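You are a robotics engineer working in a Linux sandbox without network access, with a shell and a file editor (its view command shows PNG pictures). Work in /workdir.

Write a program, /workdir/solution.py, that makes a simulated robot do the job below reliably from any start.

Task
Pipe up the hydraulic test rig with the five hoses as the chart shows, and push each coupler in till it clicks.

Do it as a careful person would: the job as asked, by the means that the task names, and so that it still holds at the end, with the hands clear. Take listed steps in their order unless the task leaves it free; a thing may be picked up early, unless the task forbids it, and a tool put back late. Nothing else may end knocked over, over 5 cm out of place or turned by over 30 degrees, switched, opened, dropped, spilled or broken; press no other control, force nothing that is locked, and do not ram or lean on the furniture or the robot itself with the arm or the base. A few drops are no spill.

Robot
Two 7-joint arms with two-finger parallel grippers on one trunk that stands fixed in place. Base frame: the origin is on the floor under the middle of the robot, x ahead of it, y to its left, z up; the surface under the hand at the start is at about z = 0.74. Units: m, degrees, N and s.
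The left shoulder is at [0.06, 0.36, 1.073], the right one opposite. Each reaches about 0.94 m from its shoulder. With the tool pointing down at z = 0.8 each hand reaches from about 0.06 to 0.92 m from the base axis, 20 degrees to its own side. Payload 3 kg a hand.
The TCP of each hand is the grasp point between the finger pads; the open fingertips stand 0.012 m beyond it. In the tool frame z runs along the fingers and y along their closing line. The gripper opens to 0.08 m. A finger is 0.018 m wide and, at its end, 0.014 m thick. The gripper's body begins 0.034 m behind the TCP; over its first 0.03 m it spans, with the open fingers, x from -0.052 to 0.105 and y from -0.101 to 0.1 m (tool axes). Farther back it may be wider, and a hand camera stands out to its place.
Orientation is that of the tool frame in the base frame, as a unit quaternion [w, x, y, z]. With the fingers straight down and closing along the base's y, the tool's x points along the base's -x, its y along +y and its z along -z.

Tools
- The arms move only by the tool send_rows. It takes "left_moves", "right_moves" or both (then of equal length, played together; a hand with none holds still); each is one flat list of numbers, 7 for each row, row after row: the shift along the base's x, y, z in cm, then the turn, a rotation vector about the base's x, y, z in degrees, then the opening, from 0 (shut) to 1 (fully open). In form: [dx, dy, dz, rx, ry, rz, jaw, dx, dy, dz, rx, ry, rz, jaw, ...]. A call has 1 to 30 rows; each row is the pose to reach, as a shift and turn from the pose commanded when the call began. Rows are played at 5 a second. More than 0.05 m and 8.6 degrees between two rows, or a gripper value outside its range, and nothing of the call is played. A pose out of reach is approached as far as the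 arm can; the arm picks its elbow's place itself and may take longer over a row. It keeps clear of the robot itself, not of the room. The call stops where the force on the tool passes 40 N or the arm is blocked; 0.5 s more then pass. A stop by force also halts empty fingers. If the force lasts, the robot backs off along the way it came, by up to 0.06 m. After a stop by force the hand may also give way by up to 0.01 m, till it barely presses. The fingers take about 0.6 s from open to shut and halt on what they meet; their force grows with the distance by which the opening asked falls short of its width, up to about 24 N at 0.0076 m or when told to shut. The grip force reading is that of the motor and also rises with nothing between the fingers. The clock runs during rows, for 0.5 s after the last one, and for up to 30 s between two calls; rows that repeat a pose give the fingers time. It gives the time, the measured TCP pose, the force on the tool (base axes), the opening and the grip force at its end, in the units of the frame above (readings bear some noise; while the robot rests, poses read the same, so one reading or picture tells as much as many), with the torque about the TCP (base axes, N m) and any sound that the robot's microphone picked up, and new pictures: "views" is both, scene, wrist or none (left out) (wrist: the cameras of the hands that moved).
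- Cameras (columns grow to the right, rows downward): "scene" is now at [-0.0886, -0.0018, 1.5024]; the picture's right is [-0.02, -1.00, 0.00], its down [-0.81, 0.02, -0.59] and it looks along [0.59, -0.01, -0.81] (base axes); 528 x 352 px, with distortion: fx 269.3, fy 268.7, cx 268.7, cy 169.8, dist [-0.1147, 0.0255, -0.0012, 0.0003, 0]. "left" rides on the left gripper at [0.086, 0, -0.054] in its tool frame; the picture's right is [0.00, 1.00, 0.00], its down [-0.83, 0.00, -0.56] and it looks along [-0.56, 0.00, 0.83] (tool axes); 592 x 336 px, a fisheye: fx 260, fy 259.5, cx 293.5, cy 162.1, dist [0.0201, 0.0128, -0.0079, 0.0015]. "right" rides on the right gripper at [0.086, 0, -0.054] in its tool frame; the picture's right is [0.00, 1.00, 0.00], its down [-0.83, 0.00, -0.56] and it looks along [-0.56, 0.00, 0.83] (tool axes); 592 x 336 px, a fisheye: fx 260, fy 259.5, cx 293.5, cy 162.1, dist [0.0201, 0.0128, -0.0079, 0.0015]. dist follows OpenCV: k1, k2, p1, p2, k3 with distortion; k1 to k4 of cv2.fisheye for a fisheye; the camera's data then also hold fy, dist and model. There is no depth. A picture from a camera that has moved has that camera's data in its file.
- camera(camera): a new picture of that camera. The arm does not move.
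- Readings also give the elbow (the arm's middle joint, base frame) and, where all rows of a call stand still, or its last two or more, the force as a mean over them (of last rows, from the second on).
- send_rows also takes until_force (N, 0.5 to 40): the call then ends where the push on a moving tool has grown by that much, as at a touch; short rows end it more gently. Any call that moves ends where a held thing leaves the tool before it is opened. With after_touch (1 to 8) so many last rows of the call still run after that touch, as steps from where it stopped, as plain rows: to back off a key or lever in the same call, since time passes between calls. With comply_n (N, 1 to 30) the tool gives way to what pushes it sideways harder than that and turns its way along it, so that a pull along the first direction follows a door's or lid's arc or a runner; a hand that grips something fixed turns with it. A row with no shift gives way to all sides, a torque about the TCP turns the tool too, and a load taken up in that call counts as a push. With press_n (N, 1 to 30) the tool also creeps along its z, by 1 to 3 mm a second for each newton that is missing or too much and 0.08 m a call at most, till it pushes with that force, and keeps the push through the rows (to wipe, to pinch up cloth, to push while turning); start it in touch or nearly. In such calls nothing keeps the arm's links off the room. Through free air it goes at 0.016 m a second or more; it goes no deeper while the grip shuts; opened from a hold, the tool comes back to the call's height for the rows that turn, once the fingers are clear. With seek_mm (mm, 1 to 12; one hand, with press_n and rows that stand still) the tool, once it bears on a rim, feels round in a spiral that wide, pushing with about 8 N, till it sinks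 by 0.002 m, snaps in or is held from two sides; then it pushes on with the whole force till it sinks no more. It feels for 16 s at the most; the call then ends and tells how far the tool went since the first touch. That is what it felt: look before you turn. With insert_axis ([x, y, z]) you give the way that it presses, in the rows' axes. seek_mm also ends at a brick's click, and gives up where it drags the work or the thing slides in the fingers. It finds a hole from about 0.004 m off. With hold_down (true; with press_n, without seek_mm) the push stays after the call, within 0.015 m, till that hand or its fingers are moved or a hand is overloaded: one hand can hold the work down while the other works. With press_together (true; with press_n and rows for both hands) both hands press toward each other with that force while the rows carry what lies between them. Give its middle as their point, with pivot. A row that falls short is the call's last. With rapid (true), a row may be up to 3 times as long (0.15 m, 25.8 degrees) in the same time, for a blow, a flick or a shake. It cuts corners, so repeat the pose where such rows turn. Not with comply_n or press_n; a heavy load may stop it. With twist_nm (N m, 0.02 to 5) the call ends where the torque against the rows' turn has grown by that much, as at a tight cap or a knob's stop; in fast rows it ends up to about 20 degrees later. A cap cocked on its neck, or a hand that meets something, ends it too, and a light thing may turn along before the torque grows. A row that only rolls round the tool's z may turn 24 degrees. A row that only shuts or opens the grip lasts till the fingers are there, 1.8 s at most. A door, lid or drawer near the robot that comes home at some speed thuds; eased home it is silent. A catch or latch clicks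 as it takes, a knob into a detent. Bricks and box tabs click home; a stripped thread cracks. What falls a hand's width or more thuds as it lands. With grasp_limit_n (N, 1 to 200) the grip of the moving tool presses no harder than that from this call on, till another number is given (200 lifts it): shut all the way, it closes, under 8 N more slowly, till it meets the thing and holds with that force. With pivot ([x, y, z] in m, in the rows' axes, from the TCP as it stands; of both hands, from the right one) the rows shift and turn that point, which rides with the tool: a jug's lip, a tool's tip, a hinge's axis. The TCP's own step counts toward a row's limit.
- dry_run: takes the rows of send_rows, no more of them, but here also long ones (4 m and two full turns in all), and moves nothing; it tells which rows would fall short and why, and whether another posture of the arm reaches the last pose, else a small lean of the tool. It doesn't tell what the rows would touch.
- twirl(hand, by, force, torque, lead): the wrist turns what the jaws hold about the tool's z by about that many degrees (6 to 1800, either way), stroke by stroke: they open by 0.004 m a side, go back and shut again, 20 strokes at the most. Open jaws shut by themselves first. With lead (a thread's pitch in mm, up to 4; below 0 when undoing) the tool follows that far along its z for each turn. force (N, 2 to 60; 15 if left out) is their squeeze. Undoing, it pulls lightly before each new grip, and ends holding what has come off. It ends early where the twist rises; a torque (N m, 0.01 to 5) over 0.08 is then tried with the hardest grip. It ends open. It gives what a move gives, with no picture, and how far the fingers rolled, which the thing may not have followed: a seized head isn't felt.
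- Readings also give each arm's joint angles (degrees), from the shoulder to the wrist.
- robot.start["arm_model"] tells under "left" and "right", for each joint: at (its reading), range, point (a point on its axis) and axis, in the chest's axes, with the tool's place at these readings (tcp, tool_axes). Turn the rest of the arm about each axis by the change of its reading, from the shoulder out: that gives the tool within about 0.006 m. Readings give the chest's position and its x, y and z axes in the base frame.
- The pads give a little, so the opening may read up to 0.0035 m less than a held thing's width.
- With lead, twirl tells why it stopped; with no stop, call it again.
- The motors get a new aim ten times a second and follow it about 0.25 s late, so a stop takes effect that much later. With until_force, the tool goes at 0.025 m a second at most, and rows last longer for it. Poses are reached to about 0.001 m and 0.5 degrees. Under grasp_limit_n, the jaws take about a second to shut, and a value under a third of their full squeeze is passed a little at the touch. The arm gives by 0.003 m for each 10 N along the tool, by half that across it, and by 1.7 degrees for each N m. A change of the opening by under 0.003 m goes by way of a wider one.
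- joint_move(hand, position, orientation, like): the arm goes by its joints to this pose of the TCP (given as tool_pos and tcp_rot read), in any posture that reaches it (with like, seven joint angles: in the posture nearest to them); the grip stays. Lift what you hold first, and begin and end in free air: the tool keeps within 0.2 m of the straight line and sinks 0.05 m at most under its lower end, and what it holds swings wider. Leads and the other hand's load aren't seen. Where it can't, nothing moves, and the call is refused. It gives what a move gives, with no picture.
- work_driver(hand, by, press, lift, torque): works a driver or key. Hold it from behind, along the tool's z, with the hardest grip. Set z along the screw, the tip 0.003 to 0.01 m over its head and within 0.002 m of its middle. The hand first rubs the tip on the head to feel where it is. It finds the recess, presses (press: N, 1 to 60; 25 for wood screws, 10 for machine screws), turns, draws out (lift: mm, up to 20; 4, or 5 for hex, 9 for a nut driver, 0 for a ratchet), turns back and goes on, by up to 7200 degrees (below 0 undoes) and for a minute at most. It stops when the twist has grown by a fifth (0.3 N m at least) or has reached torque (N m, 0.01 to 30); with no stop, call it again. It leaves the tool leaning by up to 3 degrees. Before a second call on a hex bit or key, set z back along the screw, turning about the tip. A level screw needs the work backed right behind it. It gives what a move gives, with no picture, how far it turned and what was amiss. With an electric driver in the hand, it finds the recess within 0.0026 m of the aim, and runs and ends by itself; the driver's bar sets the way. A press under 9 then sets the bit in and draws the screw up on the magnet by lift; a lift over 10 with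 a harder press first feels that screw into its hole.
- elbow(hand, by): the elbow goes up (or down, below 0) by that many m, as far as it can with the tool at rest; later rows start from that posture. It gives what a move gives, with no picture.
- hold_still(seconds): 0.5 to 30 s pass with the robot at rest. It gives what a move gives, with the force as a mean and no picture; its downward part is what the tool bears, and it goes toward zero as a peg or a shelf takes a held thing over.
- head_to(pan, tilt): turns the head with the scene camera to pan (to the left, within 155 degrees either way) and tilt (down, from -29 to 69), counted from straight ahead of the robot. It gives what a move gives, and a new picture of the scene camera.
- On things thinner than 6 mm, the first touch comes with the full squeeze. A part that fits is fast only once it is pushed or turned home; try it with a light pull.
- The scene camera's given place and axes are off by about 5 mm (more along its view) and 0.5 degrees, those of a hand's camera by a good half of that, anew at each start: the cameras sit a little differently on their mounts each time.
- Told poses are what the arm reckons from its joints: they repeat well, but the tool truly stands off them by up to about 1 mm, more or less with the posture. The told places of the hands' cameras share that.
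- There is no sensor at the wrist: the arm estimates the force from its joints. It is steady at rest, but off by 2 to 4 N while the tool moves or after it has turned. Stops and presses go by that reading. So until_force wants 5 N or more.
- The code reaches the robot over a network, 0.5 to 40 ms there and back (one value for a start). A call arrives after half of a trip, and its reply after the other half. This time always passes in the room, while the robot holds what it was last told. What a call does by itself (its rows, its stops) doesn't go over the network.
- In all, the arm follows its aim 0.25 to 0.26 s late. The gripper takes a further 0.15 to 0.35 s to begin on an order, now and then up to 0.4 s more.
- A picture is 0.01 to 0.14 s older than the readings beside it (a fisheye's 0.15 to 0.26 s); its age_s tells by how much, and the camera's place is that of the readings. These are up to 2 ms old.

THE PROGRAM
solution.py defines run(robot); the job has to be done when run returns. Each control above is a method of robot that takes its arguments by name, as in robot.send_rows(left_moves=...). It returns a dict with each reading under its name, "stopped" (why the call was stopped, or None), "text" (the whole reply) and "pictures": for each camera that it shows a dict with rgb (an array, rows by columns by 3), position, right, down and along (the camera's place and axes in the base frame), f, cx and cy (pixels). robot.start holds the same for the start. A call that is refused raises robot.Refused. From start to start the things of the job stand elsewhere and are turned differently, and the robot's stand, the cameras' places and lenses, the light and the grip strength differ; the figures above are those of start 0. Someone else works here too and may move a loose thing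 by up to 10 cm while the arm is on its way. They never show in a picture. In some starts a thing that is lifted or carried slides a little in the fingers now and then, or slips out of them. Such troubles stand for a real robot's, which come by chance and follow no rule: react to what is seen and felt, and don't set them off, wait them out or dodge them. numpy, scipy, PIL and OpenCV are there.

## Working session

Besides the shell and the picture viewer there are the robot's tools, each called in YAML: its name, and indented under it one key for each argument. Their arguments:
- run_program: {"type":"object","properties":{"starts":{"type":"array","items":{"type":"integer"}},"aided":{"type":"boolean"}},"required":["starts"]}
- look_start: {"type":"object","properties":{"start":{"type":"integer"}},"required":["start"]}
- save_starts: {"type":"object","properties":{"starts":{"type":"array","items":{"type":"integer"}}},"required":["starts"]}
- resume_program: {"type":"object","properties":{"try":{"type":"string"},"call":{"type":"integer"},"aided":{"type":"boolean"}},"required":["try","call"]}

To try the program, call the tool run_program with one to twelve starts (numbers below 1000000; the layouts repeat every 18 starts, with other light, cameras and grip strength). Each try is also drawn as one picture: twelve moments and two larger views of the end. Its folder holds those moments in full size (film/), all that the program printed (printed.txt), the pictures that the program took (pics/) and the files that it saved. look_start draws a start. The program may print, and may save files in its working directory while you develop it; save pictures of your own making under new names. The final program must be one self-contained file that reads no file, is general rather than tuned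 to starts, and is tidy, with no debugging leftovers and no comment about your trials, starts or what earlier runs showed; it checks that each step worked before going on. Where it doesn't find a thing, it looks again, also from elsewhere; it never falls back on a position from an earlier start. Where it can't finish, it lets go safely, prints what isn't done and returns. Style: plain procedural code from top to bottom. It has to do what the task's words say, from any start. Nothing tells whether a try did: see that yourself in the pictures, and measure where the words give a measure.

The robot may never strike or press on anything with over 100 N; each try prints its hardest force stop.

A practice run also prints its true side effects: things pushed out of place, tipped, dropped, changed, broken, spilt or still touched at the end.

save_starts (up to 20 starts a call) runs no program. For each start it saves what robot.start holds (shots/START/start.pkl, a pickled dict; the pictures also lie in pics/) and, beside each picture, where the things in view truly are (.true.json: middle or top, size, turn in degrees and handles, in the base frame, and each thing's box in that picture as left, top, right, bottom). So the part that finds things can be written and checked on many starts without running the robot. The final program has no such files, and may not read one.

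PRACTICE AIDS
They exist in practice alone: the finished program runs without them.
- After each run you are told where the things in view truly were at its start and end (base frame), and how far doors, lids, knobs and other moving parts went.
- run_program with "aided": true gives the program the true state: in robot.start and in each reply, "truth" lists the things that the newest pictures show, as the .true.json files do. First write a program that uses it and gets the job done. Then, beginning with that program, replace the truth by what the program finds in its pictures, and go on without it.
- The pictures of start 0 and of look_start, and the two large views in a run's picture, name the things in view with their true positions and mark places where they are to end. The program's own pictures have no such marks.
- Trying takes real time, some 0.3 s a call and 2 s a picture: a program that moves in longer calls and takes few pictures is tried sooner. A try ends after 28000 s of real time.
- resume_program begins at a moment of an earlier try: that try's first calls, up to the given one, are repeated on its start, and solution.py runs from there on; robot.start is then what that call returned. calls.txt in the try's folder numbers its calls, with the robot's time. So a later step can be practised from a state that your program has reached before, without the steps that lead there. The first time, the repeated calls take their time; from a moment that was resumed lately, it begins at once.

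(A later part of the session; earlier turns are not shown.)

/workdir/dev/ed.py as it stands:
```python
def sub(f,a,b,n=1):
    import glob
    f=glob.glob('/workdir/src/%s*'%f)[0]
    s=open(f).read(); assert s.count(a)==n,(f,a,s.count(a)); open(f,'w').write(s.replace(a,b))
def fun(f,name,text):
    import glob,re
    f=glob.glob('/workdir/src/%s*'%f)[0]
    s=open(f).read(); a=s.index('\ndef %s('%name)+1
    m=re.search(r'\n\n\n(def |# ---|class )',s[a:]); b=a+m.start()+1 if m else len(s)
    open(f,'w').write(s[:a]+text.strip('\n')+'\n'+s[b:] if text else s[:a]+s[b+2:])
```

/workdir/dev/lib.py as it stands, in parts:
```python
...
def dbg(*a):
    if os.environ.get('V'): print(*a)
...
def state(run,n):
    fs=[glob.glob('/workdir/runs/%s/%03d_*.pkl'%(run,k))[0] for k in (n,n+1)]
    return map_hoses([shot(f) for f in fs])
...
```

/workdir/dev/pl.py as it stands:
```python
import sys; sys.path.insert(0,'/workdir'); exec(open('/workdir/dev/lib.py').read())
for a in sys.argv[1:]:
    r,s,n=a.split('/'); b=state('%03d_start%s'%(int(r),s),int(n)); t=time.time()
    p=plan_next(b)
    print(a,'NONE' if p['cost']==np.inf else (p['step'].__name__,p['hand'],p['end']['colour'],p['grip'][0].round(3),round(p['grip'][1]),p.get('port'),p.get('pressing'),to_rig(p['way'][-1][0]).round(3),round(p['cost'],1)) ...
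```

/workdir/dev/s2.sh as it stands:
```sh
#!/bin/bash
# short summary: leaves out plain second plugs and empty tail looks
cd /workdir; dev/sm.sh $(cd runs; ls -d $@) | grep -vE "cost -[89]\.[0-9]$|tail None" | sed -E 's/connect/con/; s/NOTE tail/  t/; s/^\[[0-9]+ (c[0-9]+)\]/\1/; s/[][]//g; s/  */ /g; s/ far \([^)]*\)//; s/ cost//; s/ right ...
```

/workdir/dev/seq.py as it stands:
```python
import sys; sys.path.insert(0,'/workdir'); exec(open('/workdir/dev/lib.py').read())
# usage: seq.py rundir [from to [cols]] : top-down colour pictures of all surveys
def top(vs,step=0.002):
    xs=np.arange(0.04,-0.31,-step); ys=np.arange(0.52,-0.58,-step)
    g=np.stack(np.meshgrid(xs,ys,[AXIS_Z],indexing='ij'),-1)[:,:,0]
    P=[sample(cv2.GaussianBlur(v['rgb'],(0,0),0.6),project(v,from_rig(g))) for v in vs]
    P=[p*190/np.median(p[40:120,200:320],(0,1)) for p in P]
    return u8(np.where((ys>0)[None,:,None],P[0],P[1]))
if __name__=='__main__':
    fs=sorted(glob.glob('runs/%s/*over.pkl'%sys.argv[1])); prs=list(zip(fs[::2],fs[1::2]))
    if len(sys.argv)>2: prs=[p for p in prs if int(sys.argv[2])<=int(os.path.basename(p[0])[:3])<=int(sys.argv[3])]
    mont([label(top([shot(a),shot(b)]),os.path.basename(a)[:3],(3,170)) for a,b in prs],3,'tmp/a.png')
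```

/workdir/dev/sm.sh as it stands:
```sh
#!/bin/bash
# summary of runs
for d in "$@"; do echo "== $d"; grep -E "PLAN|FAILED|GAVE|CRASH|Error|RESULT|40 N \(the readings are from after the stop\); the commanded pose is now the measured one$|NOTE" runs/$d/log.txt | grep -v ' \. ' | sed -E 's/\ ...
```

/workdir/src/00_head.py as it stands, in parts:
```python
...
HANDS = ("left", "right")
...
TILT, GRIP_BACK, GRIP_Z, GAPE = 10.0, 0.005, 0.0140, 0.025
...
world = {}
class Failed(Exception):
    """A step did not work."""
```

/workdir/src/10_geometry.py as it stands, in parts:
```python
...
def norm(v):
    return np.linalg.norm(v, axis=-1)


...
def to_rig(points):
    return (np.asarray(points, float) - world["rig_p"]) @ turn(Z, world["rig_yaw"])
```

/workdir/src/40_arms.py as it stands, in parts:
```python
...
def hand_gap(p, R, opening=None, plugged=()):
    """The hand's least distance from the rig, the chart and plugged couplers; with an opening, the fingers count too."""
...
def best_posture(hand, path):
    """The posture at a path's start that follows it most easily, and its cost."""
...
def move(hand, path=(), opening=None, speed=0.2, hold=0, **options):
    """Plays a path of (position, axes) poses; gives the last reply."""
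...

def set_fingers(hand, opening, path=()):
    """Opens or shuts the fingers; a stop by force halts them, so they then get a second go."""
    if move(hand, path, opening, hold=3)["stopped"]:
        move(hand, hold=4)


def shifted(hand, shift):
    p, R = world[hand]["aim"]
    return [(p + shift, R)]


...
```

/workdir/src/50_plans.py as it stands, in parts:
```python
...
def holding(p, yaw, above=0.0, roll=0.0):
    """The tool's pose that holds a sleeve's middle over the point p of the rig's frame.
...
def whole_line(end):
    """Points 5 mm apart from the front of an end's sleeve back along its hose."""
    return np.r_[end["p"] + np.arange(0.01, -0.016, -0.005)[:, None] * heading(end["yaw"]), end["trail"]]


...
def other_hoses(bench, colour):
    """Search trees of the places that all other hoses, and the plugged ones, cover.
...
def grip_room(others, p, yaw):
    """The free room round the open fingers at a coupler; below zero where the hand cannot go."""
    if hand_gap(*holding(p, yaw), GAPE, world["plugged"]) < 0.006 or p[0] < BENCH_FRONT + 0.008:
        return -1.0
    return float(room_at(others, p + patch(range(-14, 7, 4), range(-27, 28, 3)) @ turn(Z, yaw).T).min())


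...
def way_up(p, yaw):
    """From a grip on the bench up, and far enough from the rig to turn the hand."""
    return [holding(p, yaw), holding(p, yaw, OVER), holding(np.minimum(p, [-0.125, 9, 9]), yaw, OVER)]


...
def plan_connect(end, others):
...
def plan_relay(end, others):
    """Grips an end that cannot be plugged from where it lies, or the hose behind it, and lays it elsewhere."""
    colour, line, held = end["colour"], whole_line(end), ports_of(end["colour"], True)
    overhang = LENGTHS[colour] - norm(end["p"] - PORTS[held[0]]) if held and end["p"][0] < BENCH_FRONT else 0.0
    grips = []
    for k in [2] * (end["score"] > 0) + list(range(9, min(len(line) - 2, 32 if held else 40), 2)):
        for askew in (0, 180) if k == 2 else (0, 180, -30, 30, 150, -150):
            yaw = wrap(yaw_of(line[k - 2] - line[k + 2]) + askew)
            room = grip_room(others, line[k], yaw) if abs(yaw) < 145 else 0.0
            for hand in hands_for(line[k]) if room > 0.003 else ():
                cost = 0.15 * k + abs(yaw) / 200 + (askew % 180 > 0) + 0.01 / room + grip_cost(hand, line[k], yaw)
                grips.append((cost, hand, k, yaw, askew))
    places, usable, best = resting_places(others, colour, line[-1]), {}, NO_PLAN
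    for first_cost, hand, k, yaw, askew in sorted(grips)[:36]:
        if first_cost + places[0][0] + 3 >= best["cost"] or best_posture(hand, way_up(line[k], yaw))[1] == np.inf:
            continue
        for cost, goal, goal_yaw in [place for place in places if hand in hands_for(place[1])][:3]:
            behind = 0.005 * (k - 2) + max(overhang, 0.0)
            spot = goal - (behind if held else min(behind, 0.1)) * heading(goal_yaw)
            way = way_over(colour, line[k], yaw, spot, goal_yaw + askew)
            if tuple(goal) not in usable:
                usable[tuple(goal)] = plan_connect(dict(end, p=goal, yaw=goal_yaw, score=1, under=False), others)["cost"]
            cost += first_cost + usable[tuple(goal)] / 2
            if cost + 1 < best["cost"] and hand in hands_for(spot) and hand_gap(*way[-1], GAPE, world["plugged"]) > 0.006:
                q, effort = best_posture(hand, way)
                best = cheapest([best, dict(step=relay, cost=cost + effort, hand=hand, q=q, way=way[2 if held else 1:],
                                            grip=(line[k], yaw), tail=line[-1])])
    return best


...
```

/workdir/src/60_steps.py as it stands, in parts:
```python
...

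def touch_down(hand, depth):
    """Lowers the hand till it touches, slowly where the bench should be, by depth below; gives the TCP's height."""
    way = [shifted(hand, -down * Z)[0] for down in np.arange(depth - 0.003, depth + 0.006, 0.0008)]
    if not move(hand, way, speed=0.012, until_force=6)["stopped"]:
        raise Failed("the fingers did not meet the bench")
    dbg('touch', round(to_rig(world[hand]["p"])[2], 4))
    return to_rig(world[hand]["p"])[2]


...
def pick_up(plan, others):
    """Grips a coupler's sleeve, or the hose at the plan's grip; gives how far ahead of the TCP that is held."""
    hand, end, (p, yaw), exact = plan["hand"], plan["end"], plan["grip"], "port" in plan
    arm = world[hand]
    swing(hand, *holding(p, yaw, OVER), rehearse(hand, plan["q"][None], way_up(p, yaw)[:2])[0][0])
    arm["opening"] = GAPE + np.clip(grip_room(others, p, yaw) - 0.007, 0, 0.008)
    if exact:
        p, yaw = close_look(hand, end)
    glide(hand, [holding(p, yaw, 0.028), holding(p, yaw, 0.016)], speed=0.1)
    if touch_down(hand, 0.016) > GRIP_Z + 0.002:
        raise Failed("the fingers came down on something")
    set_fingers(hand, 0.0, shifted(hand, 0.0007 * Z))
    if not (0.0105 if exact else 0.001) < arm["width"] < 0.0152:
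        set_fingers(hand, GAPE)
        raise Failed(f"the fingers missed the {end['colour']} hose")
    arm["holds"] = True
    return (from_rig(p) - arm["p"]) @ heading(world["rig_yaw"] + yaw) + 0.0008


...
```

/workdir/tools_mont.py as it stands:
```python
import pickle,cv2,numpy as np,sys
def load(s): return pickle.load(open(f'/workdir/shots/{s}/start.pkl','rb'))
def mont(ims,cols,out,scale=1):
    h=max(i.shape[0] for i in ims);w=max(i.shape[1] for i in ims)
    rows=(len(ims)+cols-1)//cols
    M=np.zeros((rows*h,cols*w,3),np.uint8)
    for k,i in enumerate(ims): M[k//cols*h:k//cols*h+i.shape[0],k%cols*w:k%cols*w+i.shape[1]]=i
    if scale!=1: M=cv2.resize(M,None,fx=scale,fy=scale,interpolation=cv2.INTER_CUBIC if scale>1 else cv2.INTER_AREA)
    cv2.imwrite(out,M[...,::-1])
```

run_program:
  starts: [20,22,24,26,30,32,33,35]

```text
start 20: the program ran to its end; ended at 538 s after 291 calls; force stops 0; side effects: none; picture: runs/022_start20/film.png
truly, at the start (base frame, m): blue hose middle [0.435, 0.142, 0.744]; blue hose coupler middle [0.455, 0.291, 0.746], turned 41.0 degrees; blue hose coupler middle [0.424, -0.006, 0.746], turned 60.0 degrees; red hose middle [0.616, 0.225, 0.744]; red hose coupler middle [0.623, 0.365, 0.746], turned 40.0 degrees; red hose coupler middle [0.609, 0.086, 0.746], turned 53.0 degrees; yellow hose middle [0.479, -0.058, 0.744]; yellow hose coupler middle [0.449, 0.085, 0.746], turned 89.0 degrees; yellow hose coupler middle [0.523, -0.196, 0.746], turned 120.0 degrees; green hose middle [0.604, 0.348, 0.744]; green hose coupler middle [0.615, 0.503, 0.746], turned 44.0 degrees; green hose coupler middle [0.593, 0.194, 0.746], turned 82.0 degrees; black hose middle [0.576, -0.119, 0.744]; black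 hose coupler middle [0.54, 0.057, 0.746], turned 73.0 degrees; black hose coupler middle [0.611, -0.296, 0.746], turned 107.0 degrees
truly, at the end (base frame, m): blue hose middle [0.581, 0.258, 0.777]; blue hose coupler middle [0.65, 0.18, 0.79], turned 56.0 degrees; blue hose coupler middle [0.65, 0.345, 0.79], turned -101.0 degrees; red hose middle [0.581, 0.204, 0.779]; red hose coupler middle [0.65, 0.143, 0.79], turned 92.0 degrees; red hose coupler middle [0.65, 0.275, 0.791], turned 70.0 degrees; yellow hose middle [0.582, 0.023, 0.779]; yellow hose coupler middle [0.651, 0.106, 0.79], turned -83.0 degrees; yellow hose coupler middle [0.65, -0.045, 0.79], turned -122.0 degrees; green hose middle [0.582, -0.029, 0.781]; green hose coupler middle [0.65, -0.115, 0.791], turned 149.0 degrees; green hose coupler middle [0.651, 0.069, 0.79], turned -171.0 degrees; black hose middle [0.583, -0.095, 0.776]; black hose coupler middle [0.651, 0.032, 0.79], turned -86.0 degrees; black hose coupler middle [0.65, -0.22, 0.79], turned -90.0 degrees; hose chart middle [0.942, 0.002, 0.873], turned -87.0 degrees
All ten couplers are in.

start 22: the program ran to its end; ended at 668 s after 343 calls; force stops 0; side effects: none; picture: runs/022_start22/film.png
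truly, at the start (base frame, m): blue hose middle [0.379, 0.343, 0.744]; blue hose coupler middle [0.4, 0.491, 0.746], turned 7.0 degrees; blue hose coupler middle [0.357, 0.195, 0.746], turned 138.0 degrees; red hose middle [0.525, 0.261, 0.744]; red hose coupler middle [0.528, 0.401, 0.746], turned 42.0 degrees; red hose coupler middle [0.523, 0.121, 0.746], turned 55.0 degrees; yellow hose middle [0.517, -0.086, 0.744]; yellow hose coupler middle [0.5, 0.058, 0.746], turned 67.0 degrees; yellow hose coupler middle [0.534, -0.23, 0.746], turned 58.0 degrees; green hose middle [0.391, 0.222, 0.744]; green hose coupler middle [0.335, 0.363, 0.747], turned -55.0 degrees; green hose coupler middle [0.419, 0.069, 0.746], turned 26.0 degrees; black hose middle [0.424, -0.178, 0.744]; black hose coupler middle [0.422, 0.002, 0.746], turned 63.0 degrees; black hose coupler middle [0.426, -0.358, 0.746], turned 96.0 degrees; hose chart middle [0.816, 0.067, 0.873], turned -92.0 degrees
truly, at the end (base frame, m): blue hose middle [0.49, 0.26, 0.768]; blue hose coupler middle [0.55, 0.18, 0.79], turned 91.0 degrees; blue hose coupler middle [0.551, 0.345, 0.79], turned -23.0 degrees; red hose middle [0.481, 0.201, 0.779]; red hose coupler middle [0.55, 0.275, 0.79], turned -87.0 degrees; red hose coupler middle [0.55, 0.143, 0.79], turned -137.0 degrees; yellow hose middle [0.482, 0.022, 0.779]; yellow hose coupler middle [0.551, 0.106, 0.79], turned 138.0 degrees; yellow hose coupler middle [0.55, -0.045, 0.79], turned 90.0 degrees; green hose middle [0.483, -0.029, 0.777]; green hose coupler middle [0.551, 0.069, 0.79], turned 37.0 degrees; green hose coupler middle [0.551, -0.115, 0.79], turned -45.0 degrees; black hose middle [0.482, -0.098, 0.779]; black hose coupler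 middle [0.55, 0.032, 0.79], turned -89.0 degrees; black hose coupler middle [0.55, -0.22, 0.79], turned -89.0 degrees; hose chart middle [0.816, 0.067, 0.873], turned -92.0 degrees
All ten couplers are in.

start 24: the program ran to its end; ended at 559 s after 316 calls; force stops 1, the hardest at 40 N; side effects: none; picture: runs/022_start24/film.png
truly, at the start (base frame, m): blue hose middle [0.415, 0.248, 0.744]; blue hose coupler middle [0.414, 0.398, 0.746], turned 54.0 degrees; blue hose coupler middle [0.417, 0.098, 0.746], turned 58.0 degrees; red hose middle [0.647, 0.291, 0.746]; red hose coupler middle [0.71, 0.417, 0.746], turned -31.0 degrees; red hose coupler middle [0.607, 0.157, 0.746], turned 125.0 degrees; yellow hose middle [0.559, -0.122, 0.744]; yellow hose coupler middle [0.608, 0.014, 0.746], turned 41.0 degrees; yellow hose coupler middle [0.509, -0.258, 0.746], turned 31.0 degrees; green hose middle [0.507, 0.219, 0.744]; green hose coupler middle [0.486, 0.373, 0.746], turned 56.0 degrees; green hose coupler middle [0.529, 0.066, 0.746], turned 94.0 degrees; black hose middle [0.466, -0.232, 0.744]; black hose coupler middle [0.433, -0.055, 0.746], turned 72.0 degrees; black hose coupler middle [0.498, -0.409, 0.746], turned 106.0 degrees; hose chart middle [0.908, -0.11, 0.873], turned -96.0 degrees
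truly, at the end (base frame, m): blue hose middle [0.58, 0.208, 0.779]; blue hose coupler middle [0.651, 0.295, 0.79], turned -88.0 degrees; blue hose coupler middle [0.65, 0.13, 0.79], turned -91.0 degrees; red hose middle [0.58, 0.158, 0.778]; red hose coupler middle [0.65, 0.225, 0.789], turned 89.0 degrees; red hose coupler middle [0.651, 0.093, 0.789], turned -173.0 degrees; yellow hose middle [0.584, -0.027, 0.775]; yellow hose coupler middle [0.65, 0.056, 0.79], turned 90.0 degrees; yellow hose coupler middle [0.651, -0.095, 0.79], turned 89.0 degrees; green hose middle [0.582, -0.079, 0.78]; green hose coupler middle [0.65, 0.019, 0.79], turned 90.0 degrees; green hose coupler middle [0.65, -0.165, 0.79], turned 92.0 degrees; black hose middle [0.583, -0.148, 0.78]; black hose coupler middle [0.65, -0.018, 0.79], turned -92.0 degrees; black hose coupler middle [0.65, -0.27, 0.79], turned -90.0 degrees; hose chart middle [0.908, -0.11, 0.873], turned -96.0 degrees
Trying anew: the left hand: stopped in row 7 (left hand): the held thing left the tool
All ten couplers are in.

start 26: the program ran to its end; ended at 567 s after 319 calls; force stops 0; side effects: none; picture: runs/022_start26/film.png
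truly, at the start (base frame, m): blue hose middle [0.362, 0.321, 0.744]; blue hose coupler middle [0.361, 0.471, 0.746], turned 53.0 degrees; blue hose coupler middle [0.363, 0.171, 0.746], turned 58.0 degrees; red hose middle [0.501, 0.283, 0.744]; red hose coupler middle [0.505, 0.423, 0.746], turned -41.0 degrees; red hose coupler middle [0.496, 0.143, 0.746], turned 44.0 degrees; yellow hose middle [0.479, -0.176, 0.744]; yellow hose coupler middle [0.475, -0.031, 0.746], turned 62.0 degrees; yellow hose coupler middle [0.483, -0.321, 0.746], turned 53.0 degrees; green hose middle [0.507, 0.383, 0.744]; green hose coupler middle [0.502, 0.538, 0.746], turned 65.0 degrees; green hose coupler middle [0.513, 0.229, 0.747], turned -84.0 degrees; black hose middle [0.37, -0.072, 0.744]; black hose coupler middle [0.347, 0.106, 0.746], turned 69.0 degrees; black hose coupler middle [0.393, -0.251, 0.746], turned 103.0 degrees
truly, at the end (base frame, m): blue hose middle [0.48, 0.258, 0.779]; blue hose coupler middle [0.551, 0.18, 0.79], turned 90.0 degrees; blue hose coupler middle [0.55, 0.345, 0.79], turned -87.0 degrees; red hose middle [0.485, 0.205, 0.771]; red hose coupler middle [0.55, 0.143, 0.79], turned 92.0 degrees; red hose coupler middle [0.551, 0.275, 0.79], turned -56.0 degrees; yellow hose middle [0.482, 0.023, 0.779]; yellow hose coupler middle [0.551, 0.106, 0.79], turned -84.0 degrees; yellow hose coupler middle [0.55, -0.045, 0.79], turned -86.0 degrees; green hose middle [0.485, -0.02, 0.786]; green hose coupler middle [0.551, 0.069, 0.79], turned 62.0 degrees; green hose coupler middle [0.55, -0.115, 0.79], turned -92.0 degrees; black hose middle [0.484, -0.097, 0.774]; black hose coupler middle [0.55, -0.22, 0.79], turned 89.0 degrees; black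 hose coupler middle [0.551, 0.032, 0.79], turned 90.0 degrees; hose chart middle [0.821, -0.03, 0.873], turned -86.0 degrees
Trying anew: the fingers came down on something
Trying anew: the fingers came down on something
All ten couplers are in.

start 30: the program ran to its end; ended at 777 s after 386 calls; force stops 0; side effects: none; picture: runs/022_start30/film.png
truly, at the start (base frame, m): blue hose middle [0.32, 0.189, 0.744]; blue hose coupler middle [0.323, 0.339, 0.746], turned 52.0 degrees; blue hose coupler middle [0.317, 0.039, 0.746], turned 56.0 degrees; red hose middle [0.442, 0.122, 0.744]; red hose coupler middle [0.473, 0.258, 0.746], turned 14.0 degrees; red hose coupler middle [0.411, -0.015, 0.746], turned 125.0 degrees; yellow hose middle [0.484, -0.354, 0.744]; yellow hose coupler middle [0.45, -0.213, 0.746], turned 74.0 degrees; yellow hose coupler middle [0.518, -0.495, 0.746], turned 65.0 degrees; green hose middle [0.423, 0.158, 0.745]; green hose coupler middle [0.393, 0.31, 0.746], turned -176.0 degrees; green hose coupler middle [0.452, 0.006, 0.747], turned -58.0 degrees; black hose middle [0.414, -0.226, 0.744]; black hose coupler middle [0.468, -0.055, 0.746], turned 47.0 degrees; black hose coupler middle [0.359, -0.398, 0.746], turned 78.0 degrees; hose chart middle [0.748, -0.044, 0.873], turned -90.0 degrees
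truly, at the end (base frame, m): blue hose middle [0.429, 0.108, 0.78]; blue hose coupler middle [0.5, 0.03, 0.79], turned -91.0 degrees; blue hose coupler middle [0.5, 0.195, 0.79], turned -93.0 degrees; red hose middle [0.431, 0.056, 0.778]; red hose coupler middle [0.501, -0.007, 0.79], turned 131.0 degrees; red hose coupler middle [0.501, 0.125, 0.79], turned 2.0 degrees; yellow hose middle [0.434, -0.127, 0.776]; yellow hose coupler middle [0.501, -0.043, 0.79], turned -85.0 degrees; yellow hose coupler middle [0.501, -0.195, 0.79], turned 75.0 degrees; green hose middle [0.434, -0.178, 0.778]; green hose coupler middle [0.501, -0.265, 0.79], turned 88.0 degrees; green hose coupler middle [0.501, -0.081, 0.79], turned 90.0 degrees; black hose middle [0.433, -0.248, 0.778]; black hose coupler middle [0.5, -0.118, 0.79], turned -90.0 degrees; black hose coupler middle [0.5, -0.37, 0.79], turned -88.0 degrees; hose chart middle [0.748, -0.044, 0.873], turned -90.0 degrees
All ten couplers are in.

start 32: the program ran to its end; ended at 603 s after 323 calls; force stops 0; side effects: none; picture: runs/022_start32/film.png
truly, at the start (base frame, m): blue hose middle [0.428, 0.192, 0.744]; blue hose coupler middle [0.407, 0.341, 0.746], turned 118.0 degrees; blue hose coupler middle [0.434, 0.041, 0.746], turned 108.0 degrees; red hose middle [0.548, 0.157, 0.744]; red hose coupler middle [0.586, 0.29, 0.746], turned 10.0 degrees; red hose coupler middle [0.526, 0.016, 0.746], turned 92.0 degrees; yellow hose middle [0.465, -0.254, 0.744]; yellow hose coupler middle [0.471, -0.109, 0.746], turned 38.0 degrees; yellow hose coupler middle [0.46, -0.399, 0.746], turned 25.0 degrees; green hose middle [0.404, -0.003, 0.744]; green hose coupler middle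 [0.36, 0.144, 0.746], turned 95.0 degrees; green hose coupler middle [0.424, -0.157, 0.746], turned 81.0 degrees; black hose middle [0.484, -0.425, 0.744]; black hose coupler middle [0.448, -0.249, 0.746], turned 95.0 degrees; black hose coupler middle [0.512, -0.603, 0.746], turned 106.0 degrees
truly, at the end (base frame, m): blue hose middle [0.48, 0.108, 0.778]; blue hose coupler middle [0.551, 0.195, 0.79], turned -82.0 degrees; blue hose coupler middle [0.55, 0.03, 0.789], turned -120.0 degrees; red hose middle [0.548, 0.157, 0.744]; red hose coupler middle [0.586, 0.29, 0.746], turned 10.0 degrees; red hose coupler middle [0.526, 0.016, 0.746], turned 92.0 degrees; yellow hose middle [0.481, -0.129, 0.784]; yellow hose coupler middle [0.55, -0.044, 0.79], turned -90.0 degrees; yellow hose coupler middle [0.55, -0.195, 0.79], turned -89.0 degrees; green hose middle [0.483, -0.179, 0.775]; green hose coupler middle [0.55, -0.081, 0.79], turned -67.0 degrees; green hose coupler middle [0.551, -0.265, 0.789], turned 94.0 degrees; black hose middle [0.482, -0.246, 0.778]; black hose coupler middle [0.551, -0.118, 0.79], turned -89.0 degrees; black hose coupler middle [0.55, -0.37, 0.79], turned -91.0 degrees
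Trying anew: the left hand: stopped in row 8 (left hand): the held thing left the tool
Trying anew: the right hand: stopped in row 9 (right hand): the held thing left the tool
Not connected: PUMP, P

start 33: the program ran to its end; ended at 557 s after 308 calls; force stops 0; side effects: none; picture: runs/022_start33/film.png
truly, at the start (base frame, m): blue hose middle [0.399, 0.357, 0.744]; blue hose coupler middle [0.417, 0.506, 0.746], turned 47.0 degrees; blue hose coupler middle [0.382, 0.208, 0.746], turned 51.0 degrees; red hose middle [0.518, 0.315, 0.744]; red hose coupler middle [0.542, 0.453, 0.746], turned 34.0 degrees; red hose coupler middle [0.495, 0.177, 0.746], turned 47.0 degrees; yellow hose middle [0.445, -0.139, 0.744]; yellow hose coupler middle [0.46, 0.005, 0.746], turned 55.0 degrees; yellow hose coupler middle [0.431, -0.283, 0.746], turned 45.0 degrees; green hose middle [0.522, 0.145, 0.744]; green hose coupler middle [0.526, 0.3, 0.746], turned 47.0 degrees; green hose coupler middle [0.518, -0.01, 0.746], turned 84.0 degrees; black hose middle [0.385, -0.088, 0.744]; black hose coupler middle [0.392, 0.092, 0.746], turned 60.0 degrees; black hose coupler middle [0.378, -0.268, 0.746], turned 93.0 degrees
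truly, at the end (base frame, m): blue hose middle [0.48, 0.258, 0.779]; blue hose coupler middle [0.55, 0.345, 0.79], turned -84.0 degrees; blue hose coupler middle [0.55, 0.18, 0.79], turned -88.0 degrees; red hose middle [0.482, 0.203, 0.776]; red hose coupler middle [0.55, 0.143, 0.79], turned -36.0 degrees; red hose coupler middle [0.55, 0.275, 0.79], turned -115.0 degrees; yellow hose middle [0.483, 0.023, 0.777]; yellow hose coupler middle [0.551, 0.106, 0.79], turned 88.0 degrees; yellow hose coupler middle [0.55, -0.045, 0.79], turned 24.0 degrees; green hose middle [0.481, -0.026, 0.782]; green hose coupler middle [0.55, -0.115, 0.79], turned -90.0 degrees; green hose coupler middle [0.55, 0.069, 0.79], turned -90.0 degrees; black hose middle [0.483, -0.096, 0.777]; black hose coupler middle [0.551, -0.22, 0.79], turned 85.0 degrees; black hose coupler middle [0.551, 0.032, 0.79], turned 90.0 degrees
All ten couplers are in.

start 35: the program ran to its end; ended at 690 s after 348 calls; force stops 0; side effects: none; picture: runs/022_start35/film.png
truly, at the start (base frame, m): blue hose middle [0.479, 0.172, 0.744]; blue hose coupler middle [0.477, 0.322, 0.746], turned 54.0 degrees; blue hose coupler middle [0.481, 0.022, 0.746], turned 58.0 degrees; red hose middle [0.635, 0.069, 0.744]; red hose coupler middle [0.614, 0.208, 0.746], turned 52.0 degrees; red hose coupler middle [0.665, -0.068, 0.746], turned 103.0 degrees; yellow hose middle [0.6, -0.149, 0.744]; yellow hose coupler middle [0.609, -0.004, 0.746], turned 38.0 degrees; yellow hose coupler middle [0.591, -0.293, 0.746], turned 61.0 degrees; green hose middle [0.601, 0.163, 0.744]; green hose coupler middle [0.547, 0.309, 0.746], turned 100.0 degrees; green hose coupler middle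 [0.659, 0.019, 0.747], turned -61.0 degrees; black hose middle [0.616, -0.212, 0.745]; black hose coupler middle [0.57, -0.038, 0.746], turned -10.0 degrees; black hose coupler middle [0.664, -0.386, 0.746], turned 175.0 degrees
truly, at the end (base frame, m): blue hose middle [0.63, 0.158, 0.776]; blue hose coupler middle [0.701, 0.081, 0.79], turned -84.0 degrees; blue hose coupler middle [0.7, 0.245, 0.789], turned 174.0 degrees; red hose middle [0.631, 0.111, 0.785]; red hose coupler middle [0.701, 0.175, 0.79], turned -90.0 degrees; red hose coupler middle [0.701, 0.043, 0.79], turned -90.0 degrees; yellow hose middle [0.632, -0.078, 0.78]; yellow hose coupler middle [0.7, 0.006, 0.789], turned -83.0 degrees; yellow hose coupler middle [0.701, -0.145, 0.79], turned -93.0 degrees; green hose middle [0.633, -0.129, 0.778]; green hose coupler middle [0.7, -0.031, 0.79], turned -90.0 degrees; green hose coupler middle [0.701, -0.215, 0.79], turned 101.0 degrees; black hose middle [0.634, -0.195, 0.775]; black hose coupler middle [0.7, -0.32, 0.79], turned 90.0 degrees; black hose coupler middle [0.701, -0.068, 0.79], turned 94.0 degrees; hose chart middle [0.966, -0.111, 0.873], turned -95.0 degrees
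Trying anew: the yellow coupler has slid in the fingers
All ten couplers are in.
```

```bash
cd /workdir; dev/s2.sh 022_start32 022_start30 022_start22 022_start35 022_start26; grep -h "40 N" runs/022_*/log.txt | cut -c1-170; python3 dev/seq.py 022_start32; V=1 python3 dev/pl.py 22/32/7 | cut -c1-120; grep -B4 "FAILED the yellow coupler has slid" runs/022_start35/log.txt | cut -c1-140
```

```text
== 022_start22
c20 7 con R green -.141 -.034 DOWN 7.5
c30 t ((-.167, .017), 84, 2.1)
c44 12 relay L green -.167 .008 at -142,-62,-61 -.9
c80 18 rake L red -.037 .012 at -25,120,0 1.2
c91 20 con L red -.086 .041 P 3.5
c115 25 relay R red -.159 .23 at -120,133,100 .3
c129 27 con L blue -.151 -.018 TANK 6.9
c139 t ((-.128, .008), -75, 2.0)
c142 t ((-.157, .01 ), -81, 2.1)
c178 37 rake L blue -.103 .016 at -82,16,0 -1.4
c211 43 rake R yellow -.028 -.336 at -49,-249,0 press 11.6
c221 45 relay R yellow -.056 -.316 at -78,-288,-15 9.8
c236 47 con R yellow -.173 .182 UP 1.9
c246 t ((-.159, .048), 87, 1.8)
c282 56 con R black -.136 -.466 TIP 2.6
c294 t ((-.131, -.059), 66, 2.1)
c297 t ((-.138, -.041), 78, 2.1)
c311 62 rake R black -.141 -.047 at -130,-86,0 -3.8
c343 RESULT 
== 022_start26
c20 7 con R black -.213 -.003 TIP 4.1
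c66 16 con R yellow -.079 -.427 UP 4.1
c92 21 relay L yellow -.281 -.136 at -246,-131,8 -2.4
c128 27 rake L red -.066 .037 at -49,76,0 7.1
c138 29 con L red -.142 .047 PUMP 7.5
c163 34 relay L red -.197 -.019 at -196,-19,54 4.2
c179 36 con R green -.098 .043 DOWN 2.0
c247 49 con L blue -.199 .064 TANK 3.2
c253 FAILED the fingers came down on something
c259 52 con L blue -.201 .366 TANK 3.9
c266 FAILED the fingers came down on something
c273 55 con L blue -.199 .064 TANK 6.2
c283 t ((-.166, .013), -81, 2.2)
c319 RESULT 
== 022_start30
c20 7 con R yellow .006 -.45 UP 5.7
c32 t ((-.144, .057), 78, 2.8)
c68 16 rake L red -.099 .027 at -89,75,0 press 8.2
c78 18 con L red -.152 .027 PUMP 7.3
c103 23 relay L red -.182 -.018 at -134,84,38 3.3
c117 25 relay L red -.195 .003 at -139,119,32 3.9
c131 27 relay R red -.203 .011 at -142,125,33 4.8
c145 29 relay L red -.203 .014 at -134,135,34 5.5
c159 31 relay L red -.212 .017 at -211,17,57 3.2
c195 37 rake R green -.049 .003 at -138,-24,0 1.4
c205 39 relay L green -.051 .004 at -126,-34,12 11.3
c219 41 relay L green -.216 -.144 at -216,-144,-77 8.5
c233 43 con R green -.161 .136 DOWN 6.9
c279 52 con L blue -.195 .081 TANK 2.5
c289 t ((-.158, .016), -78, 2.1)
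c325 61 relay R black -.153 -.354 at -152,-353,71 11.4
c339 63 con R black -.162 -.381 TIP 5.9
c386 RESULT 
== 022_start32
c21 7 con L blue -.155 .386 TANK 5.4
c46 12 relay L blue -.169 .048 at -148,179,29 1.0
c60 14 relay R blue -.185 .049 at -149,182,34 .9
c74 16 relay L blue -.191 .051 at -158,178,-142 1.3
c88 18 relay R blue -.187 .05 at -158,178,-139 1.2
c102 20 relay R blue -.187 .051 at -158,178,9 1.5
c124 FAILED the L stop 8 (left hand): the held thing left the tool
c129 25 con L blue -.234 .077 T -6.4
c151 29 con R green -.201 .189 DOWN 6.1
c159 FAILED the R stop 9 (right hand): the held thing L the tool
c164 32 con R green -.14 -.096 DOWN 6.2
c210 41 con R black -.05 -.562 TIP 14.9
c257 50 rake R yellow -.102 -.354 at -81,-334,0 11.1
c268 52 con R yellow -.191 -.331 UP 3.8
c279 t ((-.162, .053), 84, 1.9)
c323 RESULT 'PUMP', 'P'
== 022_start35
c20 7 con L blue -.229 .013 TANK 5.8
c66 16 rake R red -.047 -.073 at -36,-43,0 12.4
c77 18 rake R black -.046 -.393 at -37,-354,0 7.2
c88 20 con R black -.186 -.388 C 11.8
c112 25 rake L green -.062 .017 at -60,47,0 13.0
c122 27 rake L green -.113 .01 at -112,53,0 12.8
c132 29 con R green -.146 .005 DOWN 11.4
c156 34 relay L green -.204 -.013 at -157,-83,-58 1.0
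c192 40 relay L red -.094 .191 at -134,95,43 1.6
c206 42 con L red -.128 .208 PUMP 3.6
c252 51 con R yellow -.223 -.03 UP 1.9
c263 t ((-.167, .052), 87, 1.7)
c265 FAILED the yellow coupler has slid in the fingers
c298 60 con R yellow -.149 .086 UP 1.6
c308 t ((-.102, .055), 66, 2.9)
c348 RESULT 
[459 c261]    . send_ l [-187.7, -93.7, 13.5] F [0.6, -1.3, 1.4] w 0.033 0.0 q 29 37 12 125 -12 11 -20 STOP stopped in row 12 (left hand): the force on the tool passed it
  option blue connect [-0.155  0.386] 96.0 left 0 cost 5.4
  option green connect [-0.2    0.187] 114.0 right 8 cost 6.1
  option green connect [-0.137 -0.11 ] -87.0 right 8 cost 6.2
  option black connect [-0.05  -0.562] -84.0 right 9 cost 19.6
22/32/7 ('connect', 'left', 'blue', array([-0.155,  0.386,  0.006]), 96, 0, None, array([-0.085,  0.241,  0.106]), np.fl
[547 c264]    . send_ r [-64.1, -151.3, 56.1] F [-2.4, -0.6, 2.4] w 0.0121 35.0 q 25 35 -4 117 -4 19 24 
[547 c265] pic 55 held_yellow right
[547 c265] fit yellow [ 0.   0.   3.1  0.7 -4.6  0. ] sharp 1.65 tone 0.91 0.94
[547 c265] ring [ 0.  -0.2 -0.2] ahead 0.0064
[547 c265] FAILED the yellow coupler has slid in the fingers
```

View /workdir/tmp/a.png

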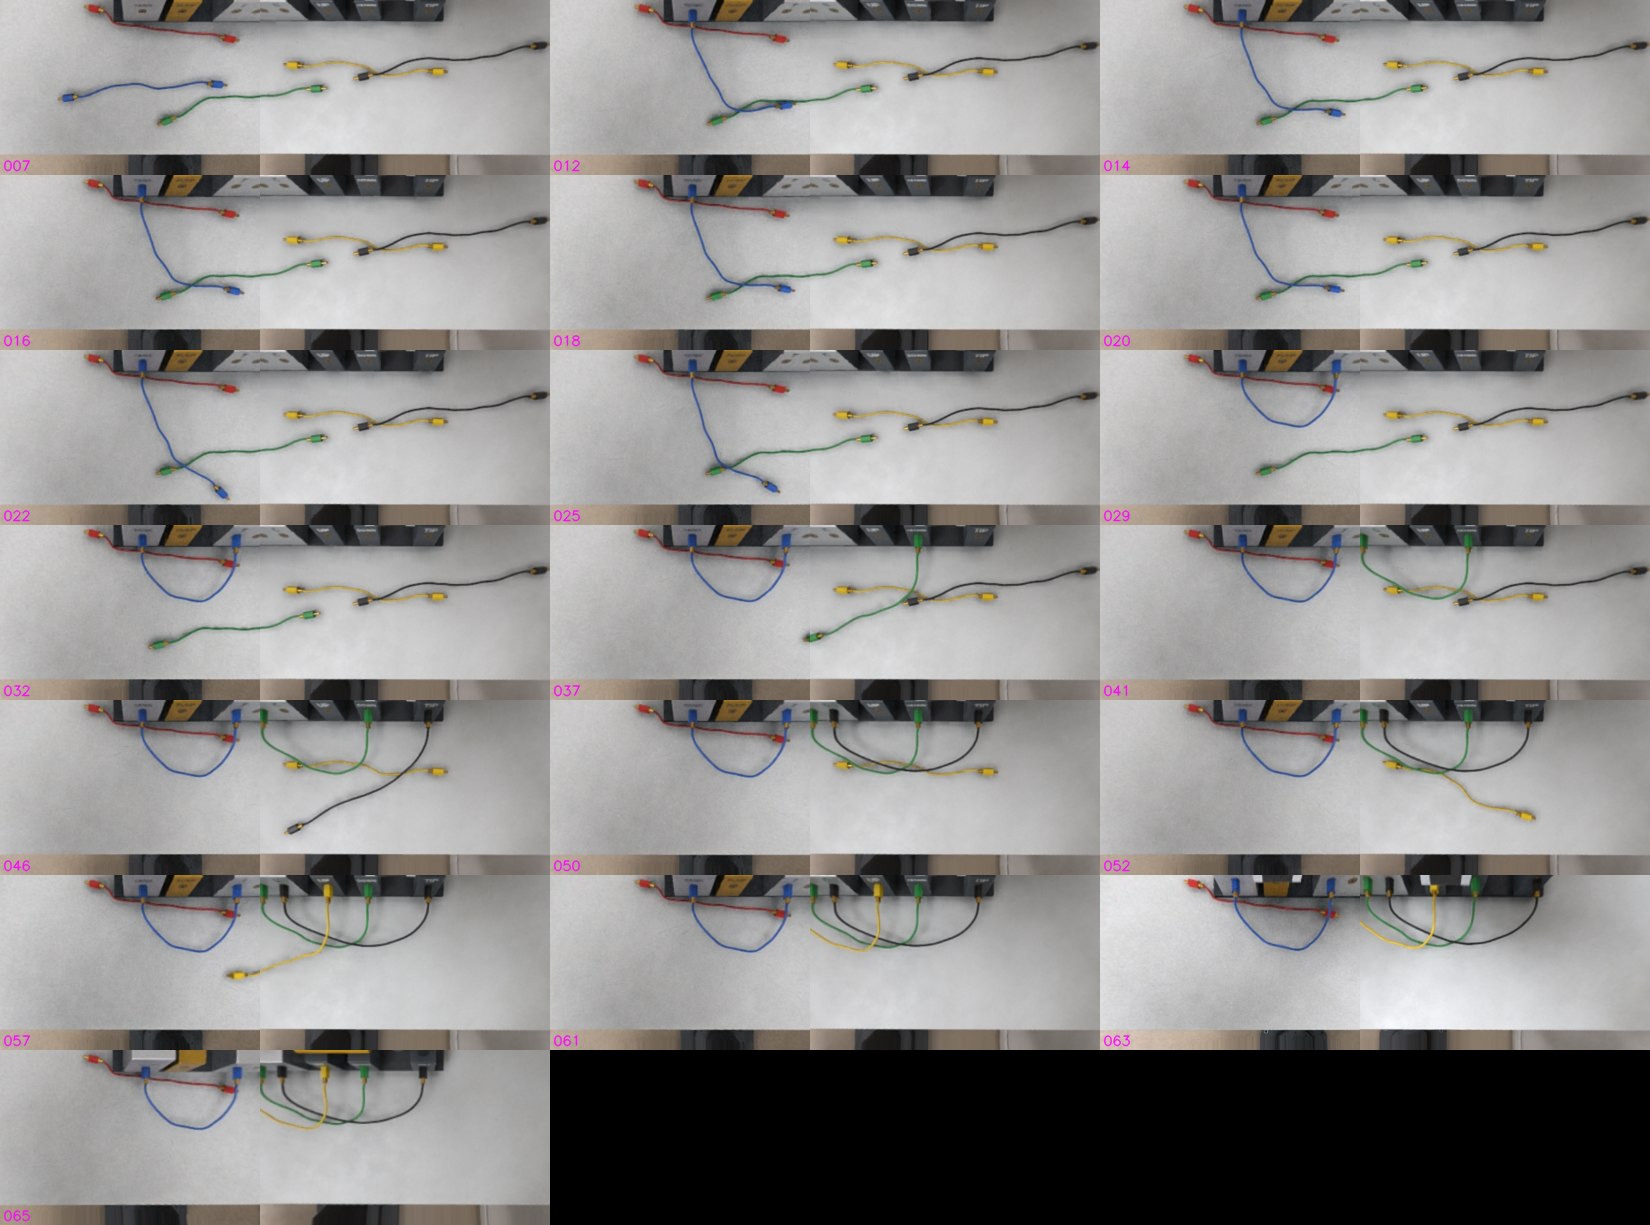

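```bash
cd /workdir && grep -B3 "came down" runs/022_start26/log.txt | cut -c1-130; cat > tmp/s.py <<'EOF'
import sys,re; sys.path.insert(0,'/workdir'); exec(open('/workdir/dev/lib.py').read())
T=[]
for d in sorted(glob.glob('runs/02[12]_*')+glob.glob('runs/019_*')):
    kind=''
    for l in open(d+'/log.txt'):
        if 'PLAN' in l: kind=l.split()[4]
        m=re.search(r'\] touch (.*)',l)
        if m and kind!='rake': T.append(float(m.group(1)))
print(len(T),np.percentile(T,[0,1,5,25,50,75,95,98,100]))
b=state('022_start32',61)
for e in b['ends']:
    o=other_hoses(b,e['colour']); print(e['colour'],e['p'].round(3),e['yaw'],len(e['trail']))
    if e['p'][1]<.3: continue
    line=whole_line(e)
    for k in (0,1,2):
        print(k,[(a,round(1000*hand_gap(*holding(line[k],e['yaw']+a),GAPE,world['plugged']),1)) for a in (150,165,180,195,210,0,15)])
EOF
python3 tmp/s.py
```

```text
[454 c252]    . send_ l [-197.0, 72.2, 30.3] F [1.5, -1.3, -4.2] w 0.033 0.0 q 6 17 26 161 31 3 -89 
[456 c253]    . send_ l [-197.6, 72.7, 16.1] F [0.4, 2.5, 0.5] w 0.033 0.0 q 6 21 26 160 30 0 -90 STOP stopped in row 9 (left hand
[456 c253] touch 0.0161
[456 c253] FAILED the fingers came down on something
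--
[477 c265]    . send_ l [-197.8, 360.2, 30.1] F [0.1, 2.4, 3.4] w 0.033 0.0 q 44 24 -42 162 56 8 39 
[480 c266]    . send_ l [-197.5, 359.3, 16.2] F [-0.2, 0.7, 2.2] w 0.033 0.1 q 37 26 -34 160 61 6 34 STOP stopped in row 11 (left 
[480 c266] touch 0.0162
[480 c266] FAILED the fingers came down on something
302 [0.0124   0.012501 0.0127   0.0132   0.0135   0.0138   0.014695 0.015398 0.0162  ]
red [0.023 0.332 0.006] 69.0 50
0 [(150, -2.1), (165, 3.4), (180, 7.5), (195, 23.9), (210, 25.2), (0, -7.4), (15, -29.4)]
1 [(150, -2.9), (165, 2.3), (180, 3.7), (195, 20.9), (210, 20.6), (0, -7.0), (15, -28.6)]
2 [(150, -4.7), (165, 0.9), (180, 3.4), (195, 16.5), (210, 15.9), (0, -7.0), (15, -26.9)]
red [-0.037  0.061  0.006] -102.0 50
```

```bash
cd /workdir && cat > tmp/e.py <<'EOF'
exec(open('/workdir/dev/ed.py').read())
sub('60','''    if touch_down(hand, 0.016) > GRIP_Z + 0.002:
        raise Failed("the fingers came down on something")
    set_fingers(hand, 0.0, shifted(hand, 0.0007 * Z))
''','''    for force in (6, 8):
        if not move(hand, [holding(p, yaw, 0.0003)], speed=0.012, until_force=force)["stopped"]:
            break
    if to_rig(arm["p"])[2] > GRIP_Z + 0.002:
        raise Failed("the fingers came down on something")
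    set_fingers(hand, 0.0)
''')
fun('40','set_fingers','''
def set_fingers(hand, opening):
    """Opens or shuts the fingers; a stop by force halts them, so they then get a second go."""
    if move(hand, opening=opening, hold=4)["stopped"]:
        move(hand, hold=4)
''')
fun('60','touch_down','''
def touch_down(hand, depth):
    """Lowers the hand till it touches, slowly where the bench should be, by depth below."""
    way = [shifted(hand, -down * Z)[0] for down in np.arange(depth - 0.003, depth + 0.006, 0.0008)]
    if not move(hand, way, speed=0.012, until_force=6)["stopped"]:
        raise Failed("the fingers did not meet the bench")
    dbg('touch', round(to_rig(world[hand]["p"])[2], 4))
''')
sub('50','for askew in (0, 180) if k == 2 else','for askew in (0, 180, -15, 15, 165, -165) if k == 2 else')
sub('50','''            cost += first_cost + usable[tuple(goal)] / 2
''','''            in_vain = min(1.0, behind / 0.08) * max(0.0, 1 - norm(spot - line[k]) / 0.06)
            cost += first_cost + usable[tuple(goal)] / 2 + 14 * in_vain
''')
EOF
python3 tmp/e.py; V=1 python3 dev/pl.py 22/32/61 22/32/12 22/32/14 22/30/23 22/30/25 22/30/37 | cut -c1-130; cat > dev/moved.py <<'EOF'
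import re,glob,sys,numpy as np
for d in sorted(sum([glob.glob('/workdir/runs/%s_*'%a) for a in sys.argv[1:]],[])):
    prev=None; col=None
    for l in open(d+'/log.txt'):
        if 'PLAN' in l: col=l.split()[6][:3]; n=l.split()[3]
        if 'ENDS' in l:
            cur={}
            for c,x,y,w in re.findall(r'(\w+)\((-?\d+),(-?\d+),(-?\d+)\)',l): cur.setdefault(c,[]).append((int(y),int(x)))
            for c in cur:
                if prev and c in prev and len(cur[c])==len(prev[c])==2:
                    s=np.array(sorted(cur[c]))-sorted(prev[c])
                    if np.abs(s[0]-s[1]).max()<12 and np.abs(s).max()>15: print(d[14:],n,c,'working on',col,s.tolist())
            prev=cur
EOF
python3 dev/moved.py 012 013 019 021 022
```

```text
  option red relay [0.023 0.332] 69.0 left None cost 9.1
22/32/61 ('relay', 'left', 'red', array([0.023, 0.332, 0.006]), -96, None, None, array([-0.16 ,  0.305,  0.029]), np.float64(9.1))
  option blue relay [-0.169  0.048] -81.0 left None cost 12.6
  option green connect [-0.2    0.187] 111.0 right 8 cost 6.5
  option green connect [-0.137 -0.111] -84.0 right 8 cost 6.8
  option black connect [-0.051 -0.562] -81.0 right 9 cost 19.9
22/32/12 ('connect', 'right', 'green', array([-0.2  ,  0.187,  0.006]), 111, 8, None, array([-0.085, -0.223,  0.106]), np.float64(
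  option blue relay [-0.185  0.049] -102.0 right None cost 13.0
  option green connect [-0.2    0.188] 108.0 right 8 cost 6.5
  option green connect [-0.137 -0.111] -84.0 right 8 cost 6.5
  option black connect [-0.05  -0.562] -84.0 right 9 cost 19.9
22/32/14 ('connect', 'right', 'green', array([-0.2  ,  0.188,  0.006]), 108, 8, None, array([-0.085, -0.223,  0.106]), np.float64(
  option red relay [-0.182 -0.018] -117.0 left None cost 2.7
22/30/23 ('relay', 'left', 'red', array([-0.182, -0.018,  0.006]), 48, None, None, array([-0.224,  0.019,  0.029]), np.float64(2.7
  option red relay [-0.195  0.003] -114.0 left None cost 15.3
  option blue relay [-0.186  0.382] 90.0 left None cost 15.2
  option blue relay [-0.193  0.082] -90.0 right None cost 15.2
  option green relay [-0.18   0.159] 78.0 left None cost 22.0
  option green relay [-0.049  0.003] 21.0 left None cost 15.9
  option black relay [-0.041 -0.01 ] 66.0 right None cost 18.3
22/30/25 ('relay', 'right', 'blue', array([-0.2  ,  0.196,  0.006]), 84, None, None, array([-0.217, -0.011,  0.029]), np.float64(1
  option blue relay [-0.194  0.081] -90.0 right None cost 15.1
  option blue relay [-0.186  0.382] 90.0 left None cost 15.4
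  option green relay [-0.182  0.155] 78.0 left None cost 15.1
  option green relay [-0.049  0.003] 27.0 left None cost 11.4
  option green rake [-0.049  0.003] 27.0 right None cost 10.4
  option black relay [-0.041 -0.011] 63.0 right None cost 18.4
22/30/37 ('rake', 'right', 'green', array([-0.139, -0.024,  0.014]), 0, None, False, array([-0.2  , -0.024,  0.014]), np.float64(1
012_start4 19 gre working on blu [[31, -2], [33, -9]]
019_start5 15 gre working on red [[16, -5], [12, -1]]
021_start13 17 gre working on gre [[25, 10], [24, 12]]
```

```bash
cd /workdir && python3 dev/seq.py 022_start30 16 44; cat > dev/why.py <<'EOF'
import sys; sys.path.insert(0,'/workdir'); exec(open('/workdir/dev/lib.py').read())
for a in sys.argv[1:]:
    r,s,n=a.split('/'); b=state('%03d_start%s'%(int(r),s),int(n)); print(a,world['rig_p'].round(3))
    for e in b['ends']:
        o=other_hoses(b,e['colour'])
        print('  ',e['colour'],e['p'][:2].round(3),e['yaw'],'score %.1f trail %d room %.3f'%(e['score'],len(e['trail']),grip_room(o,e['p'],e['yaw'])),'up',[round(best_posture(h,way_up(e['p'],e['yaw']))[1],1) for h in HANDS],'connect %.1f'%plan_connect(dict(e,under=False),o)['cost'])
EOF
python3 dev/why.py 22/30/23 22/30/25
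```

```text
22/30/23 [ 0.51  -0.045  0.74 ]
   blue [-0.193  0.081] -90.0 score 2.4 trail 54 room 0.001 up [0.4, 0.5] connect inf
   blue [-0.186  0.382] 87.0 score 2.4 trail 54 room 0.199 up [inf, 0.1] connect inf
   red [-0.182 -0.018] -117.0 score 2.3 trail 49 room 0.001 up [0.2, 0.1] connect inf
   green [-0.18   0.158] 78.0 score 2.5 trail 57 room 0.001 up [0.8, 0.1] connect inf
   green [-0.05   0.003] 21.0 score 2.1 trail 24 room -1.000 up [0.2, 0.2] connect inf
   black [-0.153 -0.353] -108.0 score 2.6 trail 66 room 0.199 up [1.4, 2.1] connect inf
   black [-0.041 -0.008] 63.0 score 2.3 trail 66 room -1.000 up [0.5, 0.2] connect inf
22/30/25 [ 0.51  -0.045  0.74 ]
   blue [-0.186  0.382] 90.0 score 2.5 trail 54 room 0.198 up [inf, 0.1] connect inf
   blue [-0.193  0.082] -90.0 score 2.4 trail 54 room 0.000 up [0.4, 0.5] connect inf
   red [-0.195  0.003] -114.0 score 2.4 trail 50 room 0.001 up [0.2, 0.1] connect inf
   green [-0.18   0.159] 78.0 score 2.5 trail 55 room 0.000 up [0.8, 0.1] connect inf
   green [-0.049  0.003] 21.0 score 2.1 trail 32 room -1.000 up [0.2, 0.2] connect inf
   black [-0.152 -0.354] -108.0 score 2.6 trail 65 room 0.199 up [1.7, 2.1] connect inf
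   black [-0.041 -0.01 ] 66.0 score 2.4 trail 66 room -1.000 up [0.5, 0.2] connect inf
```

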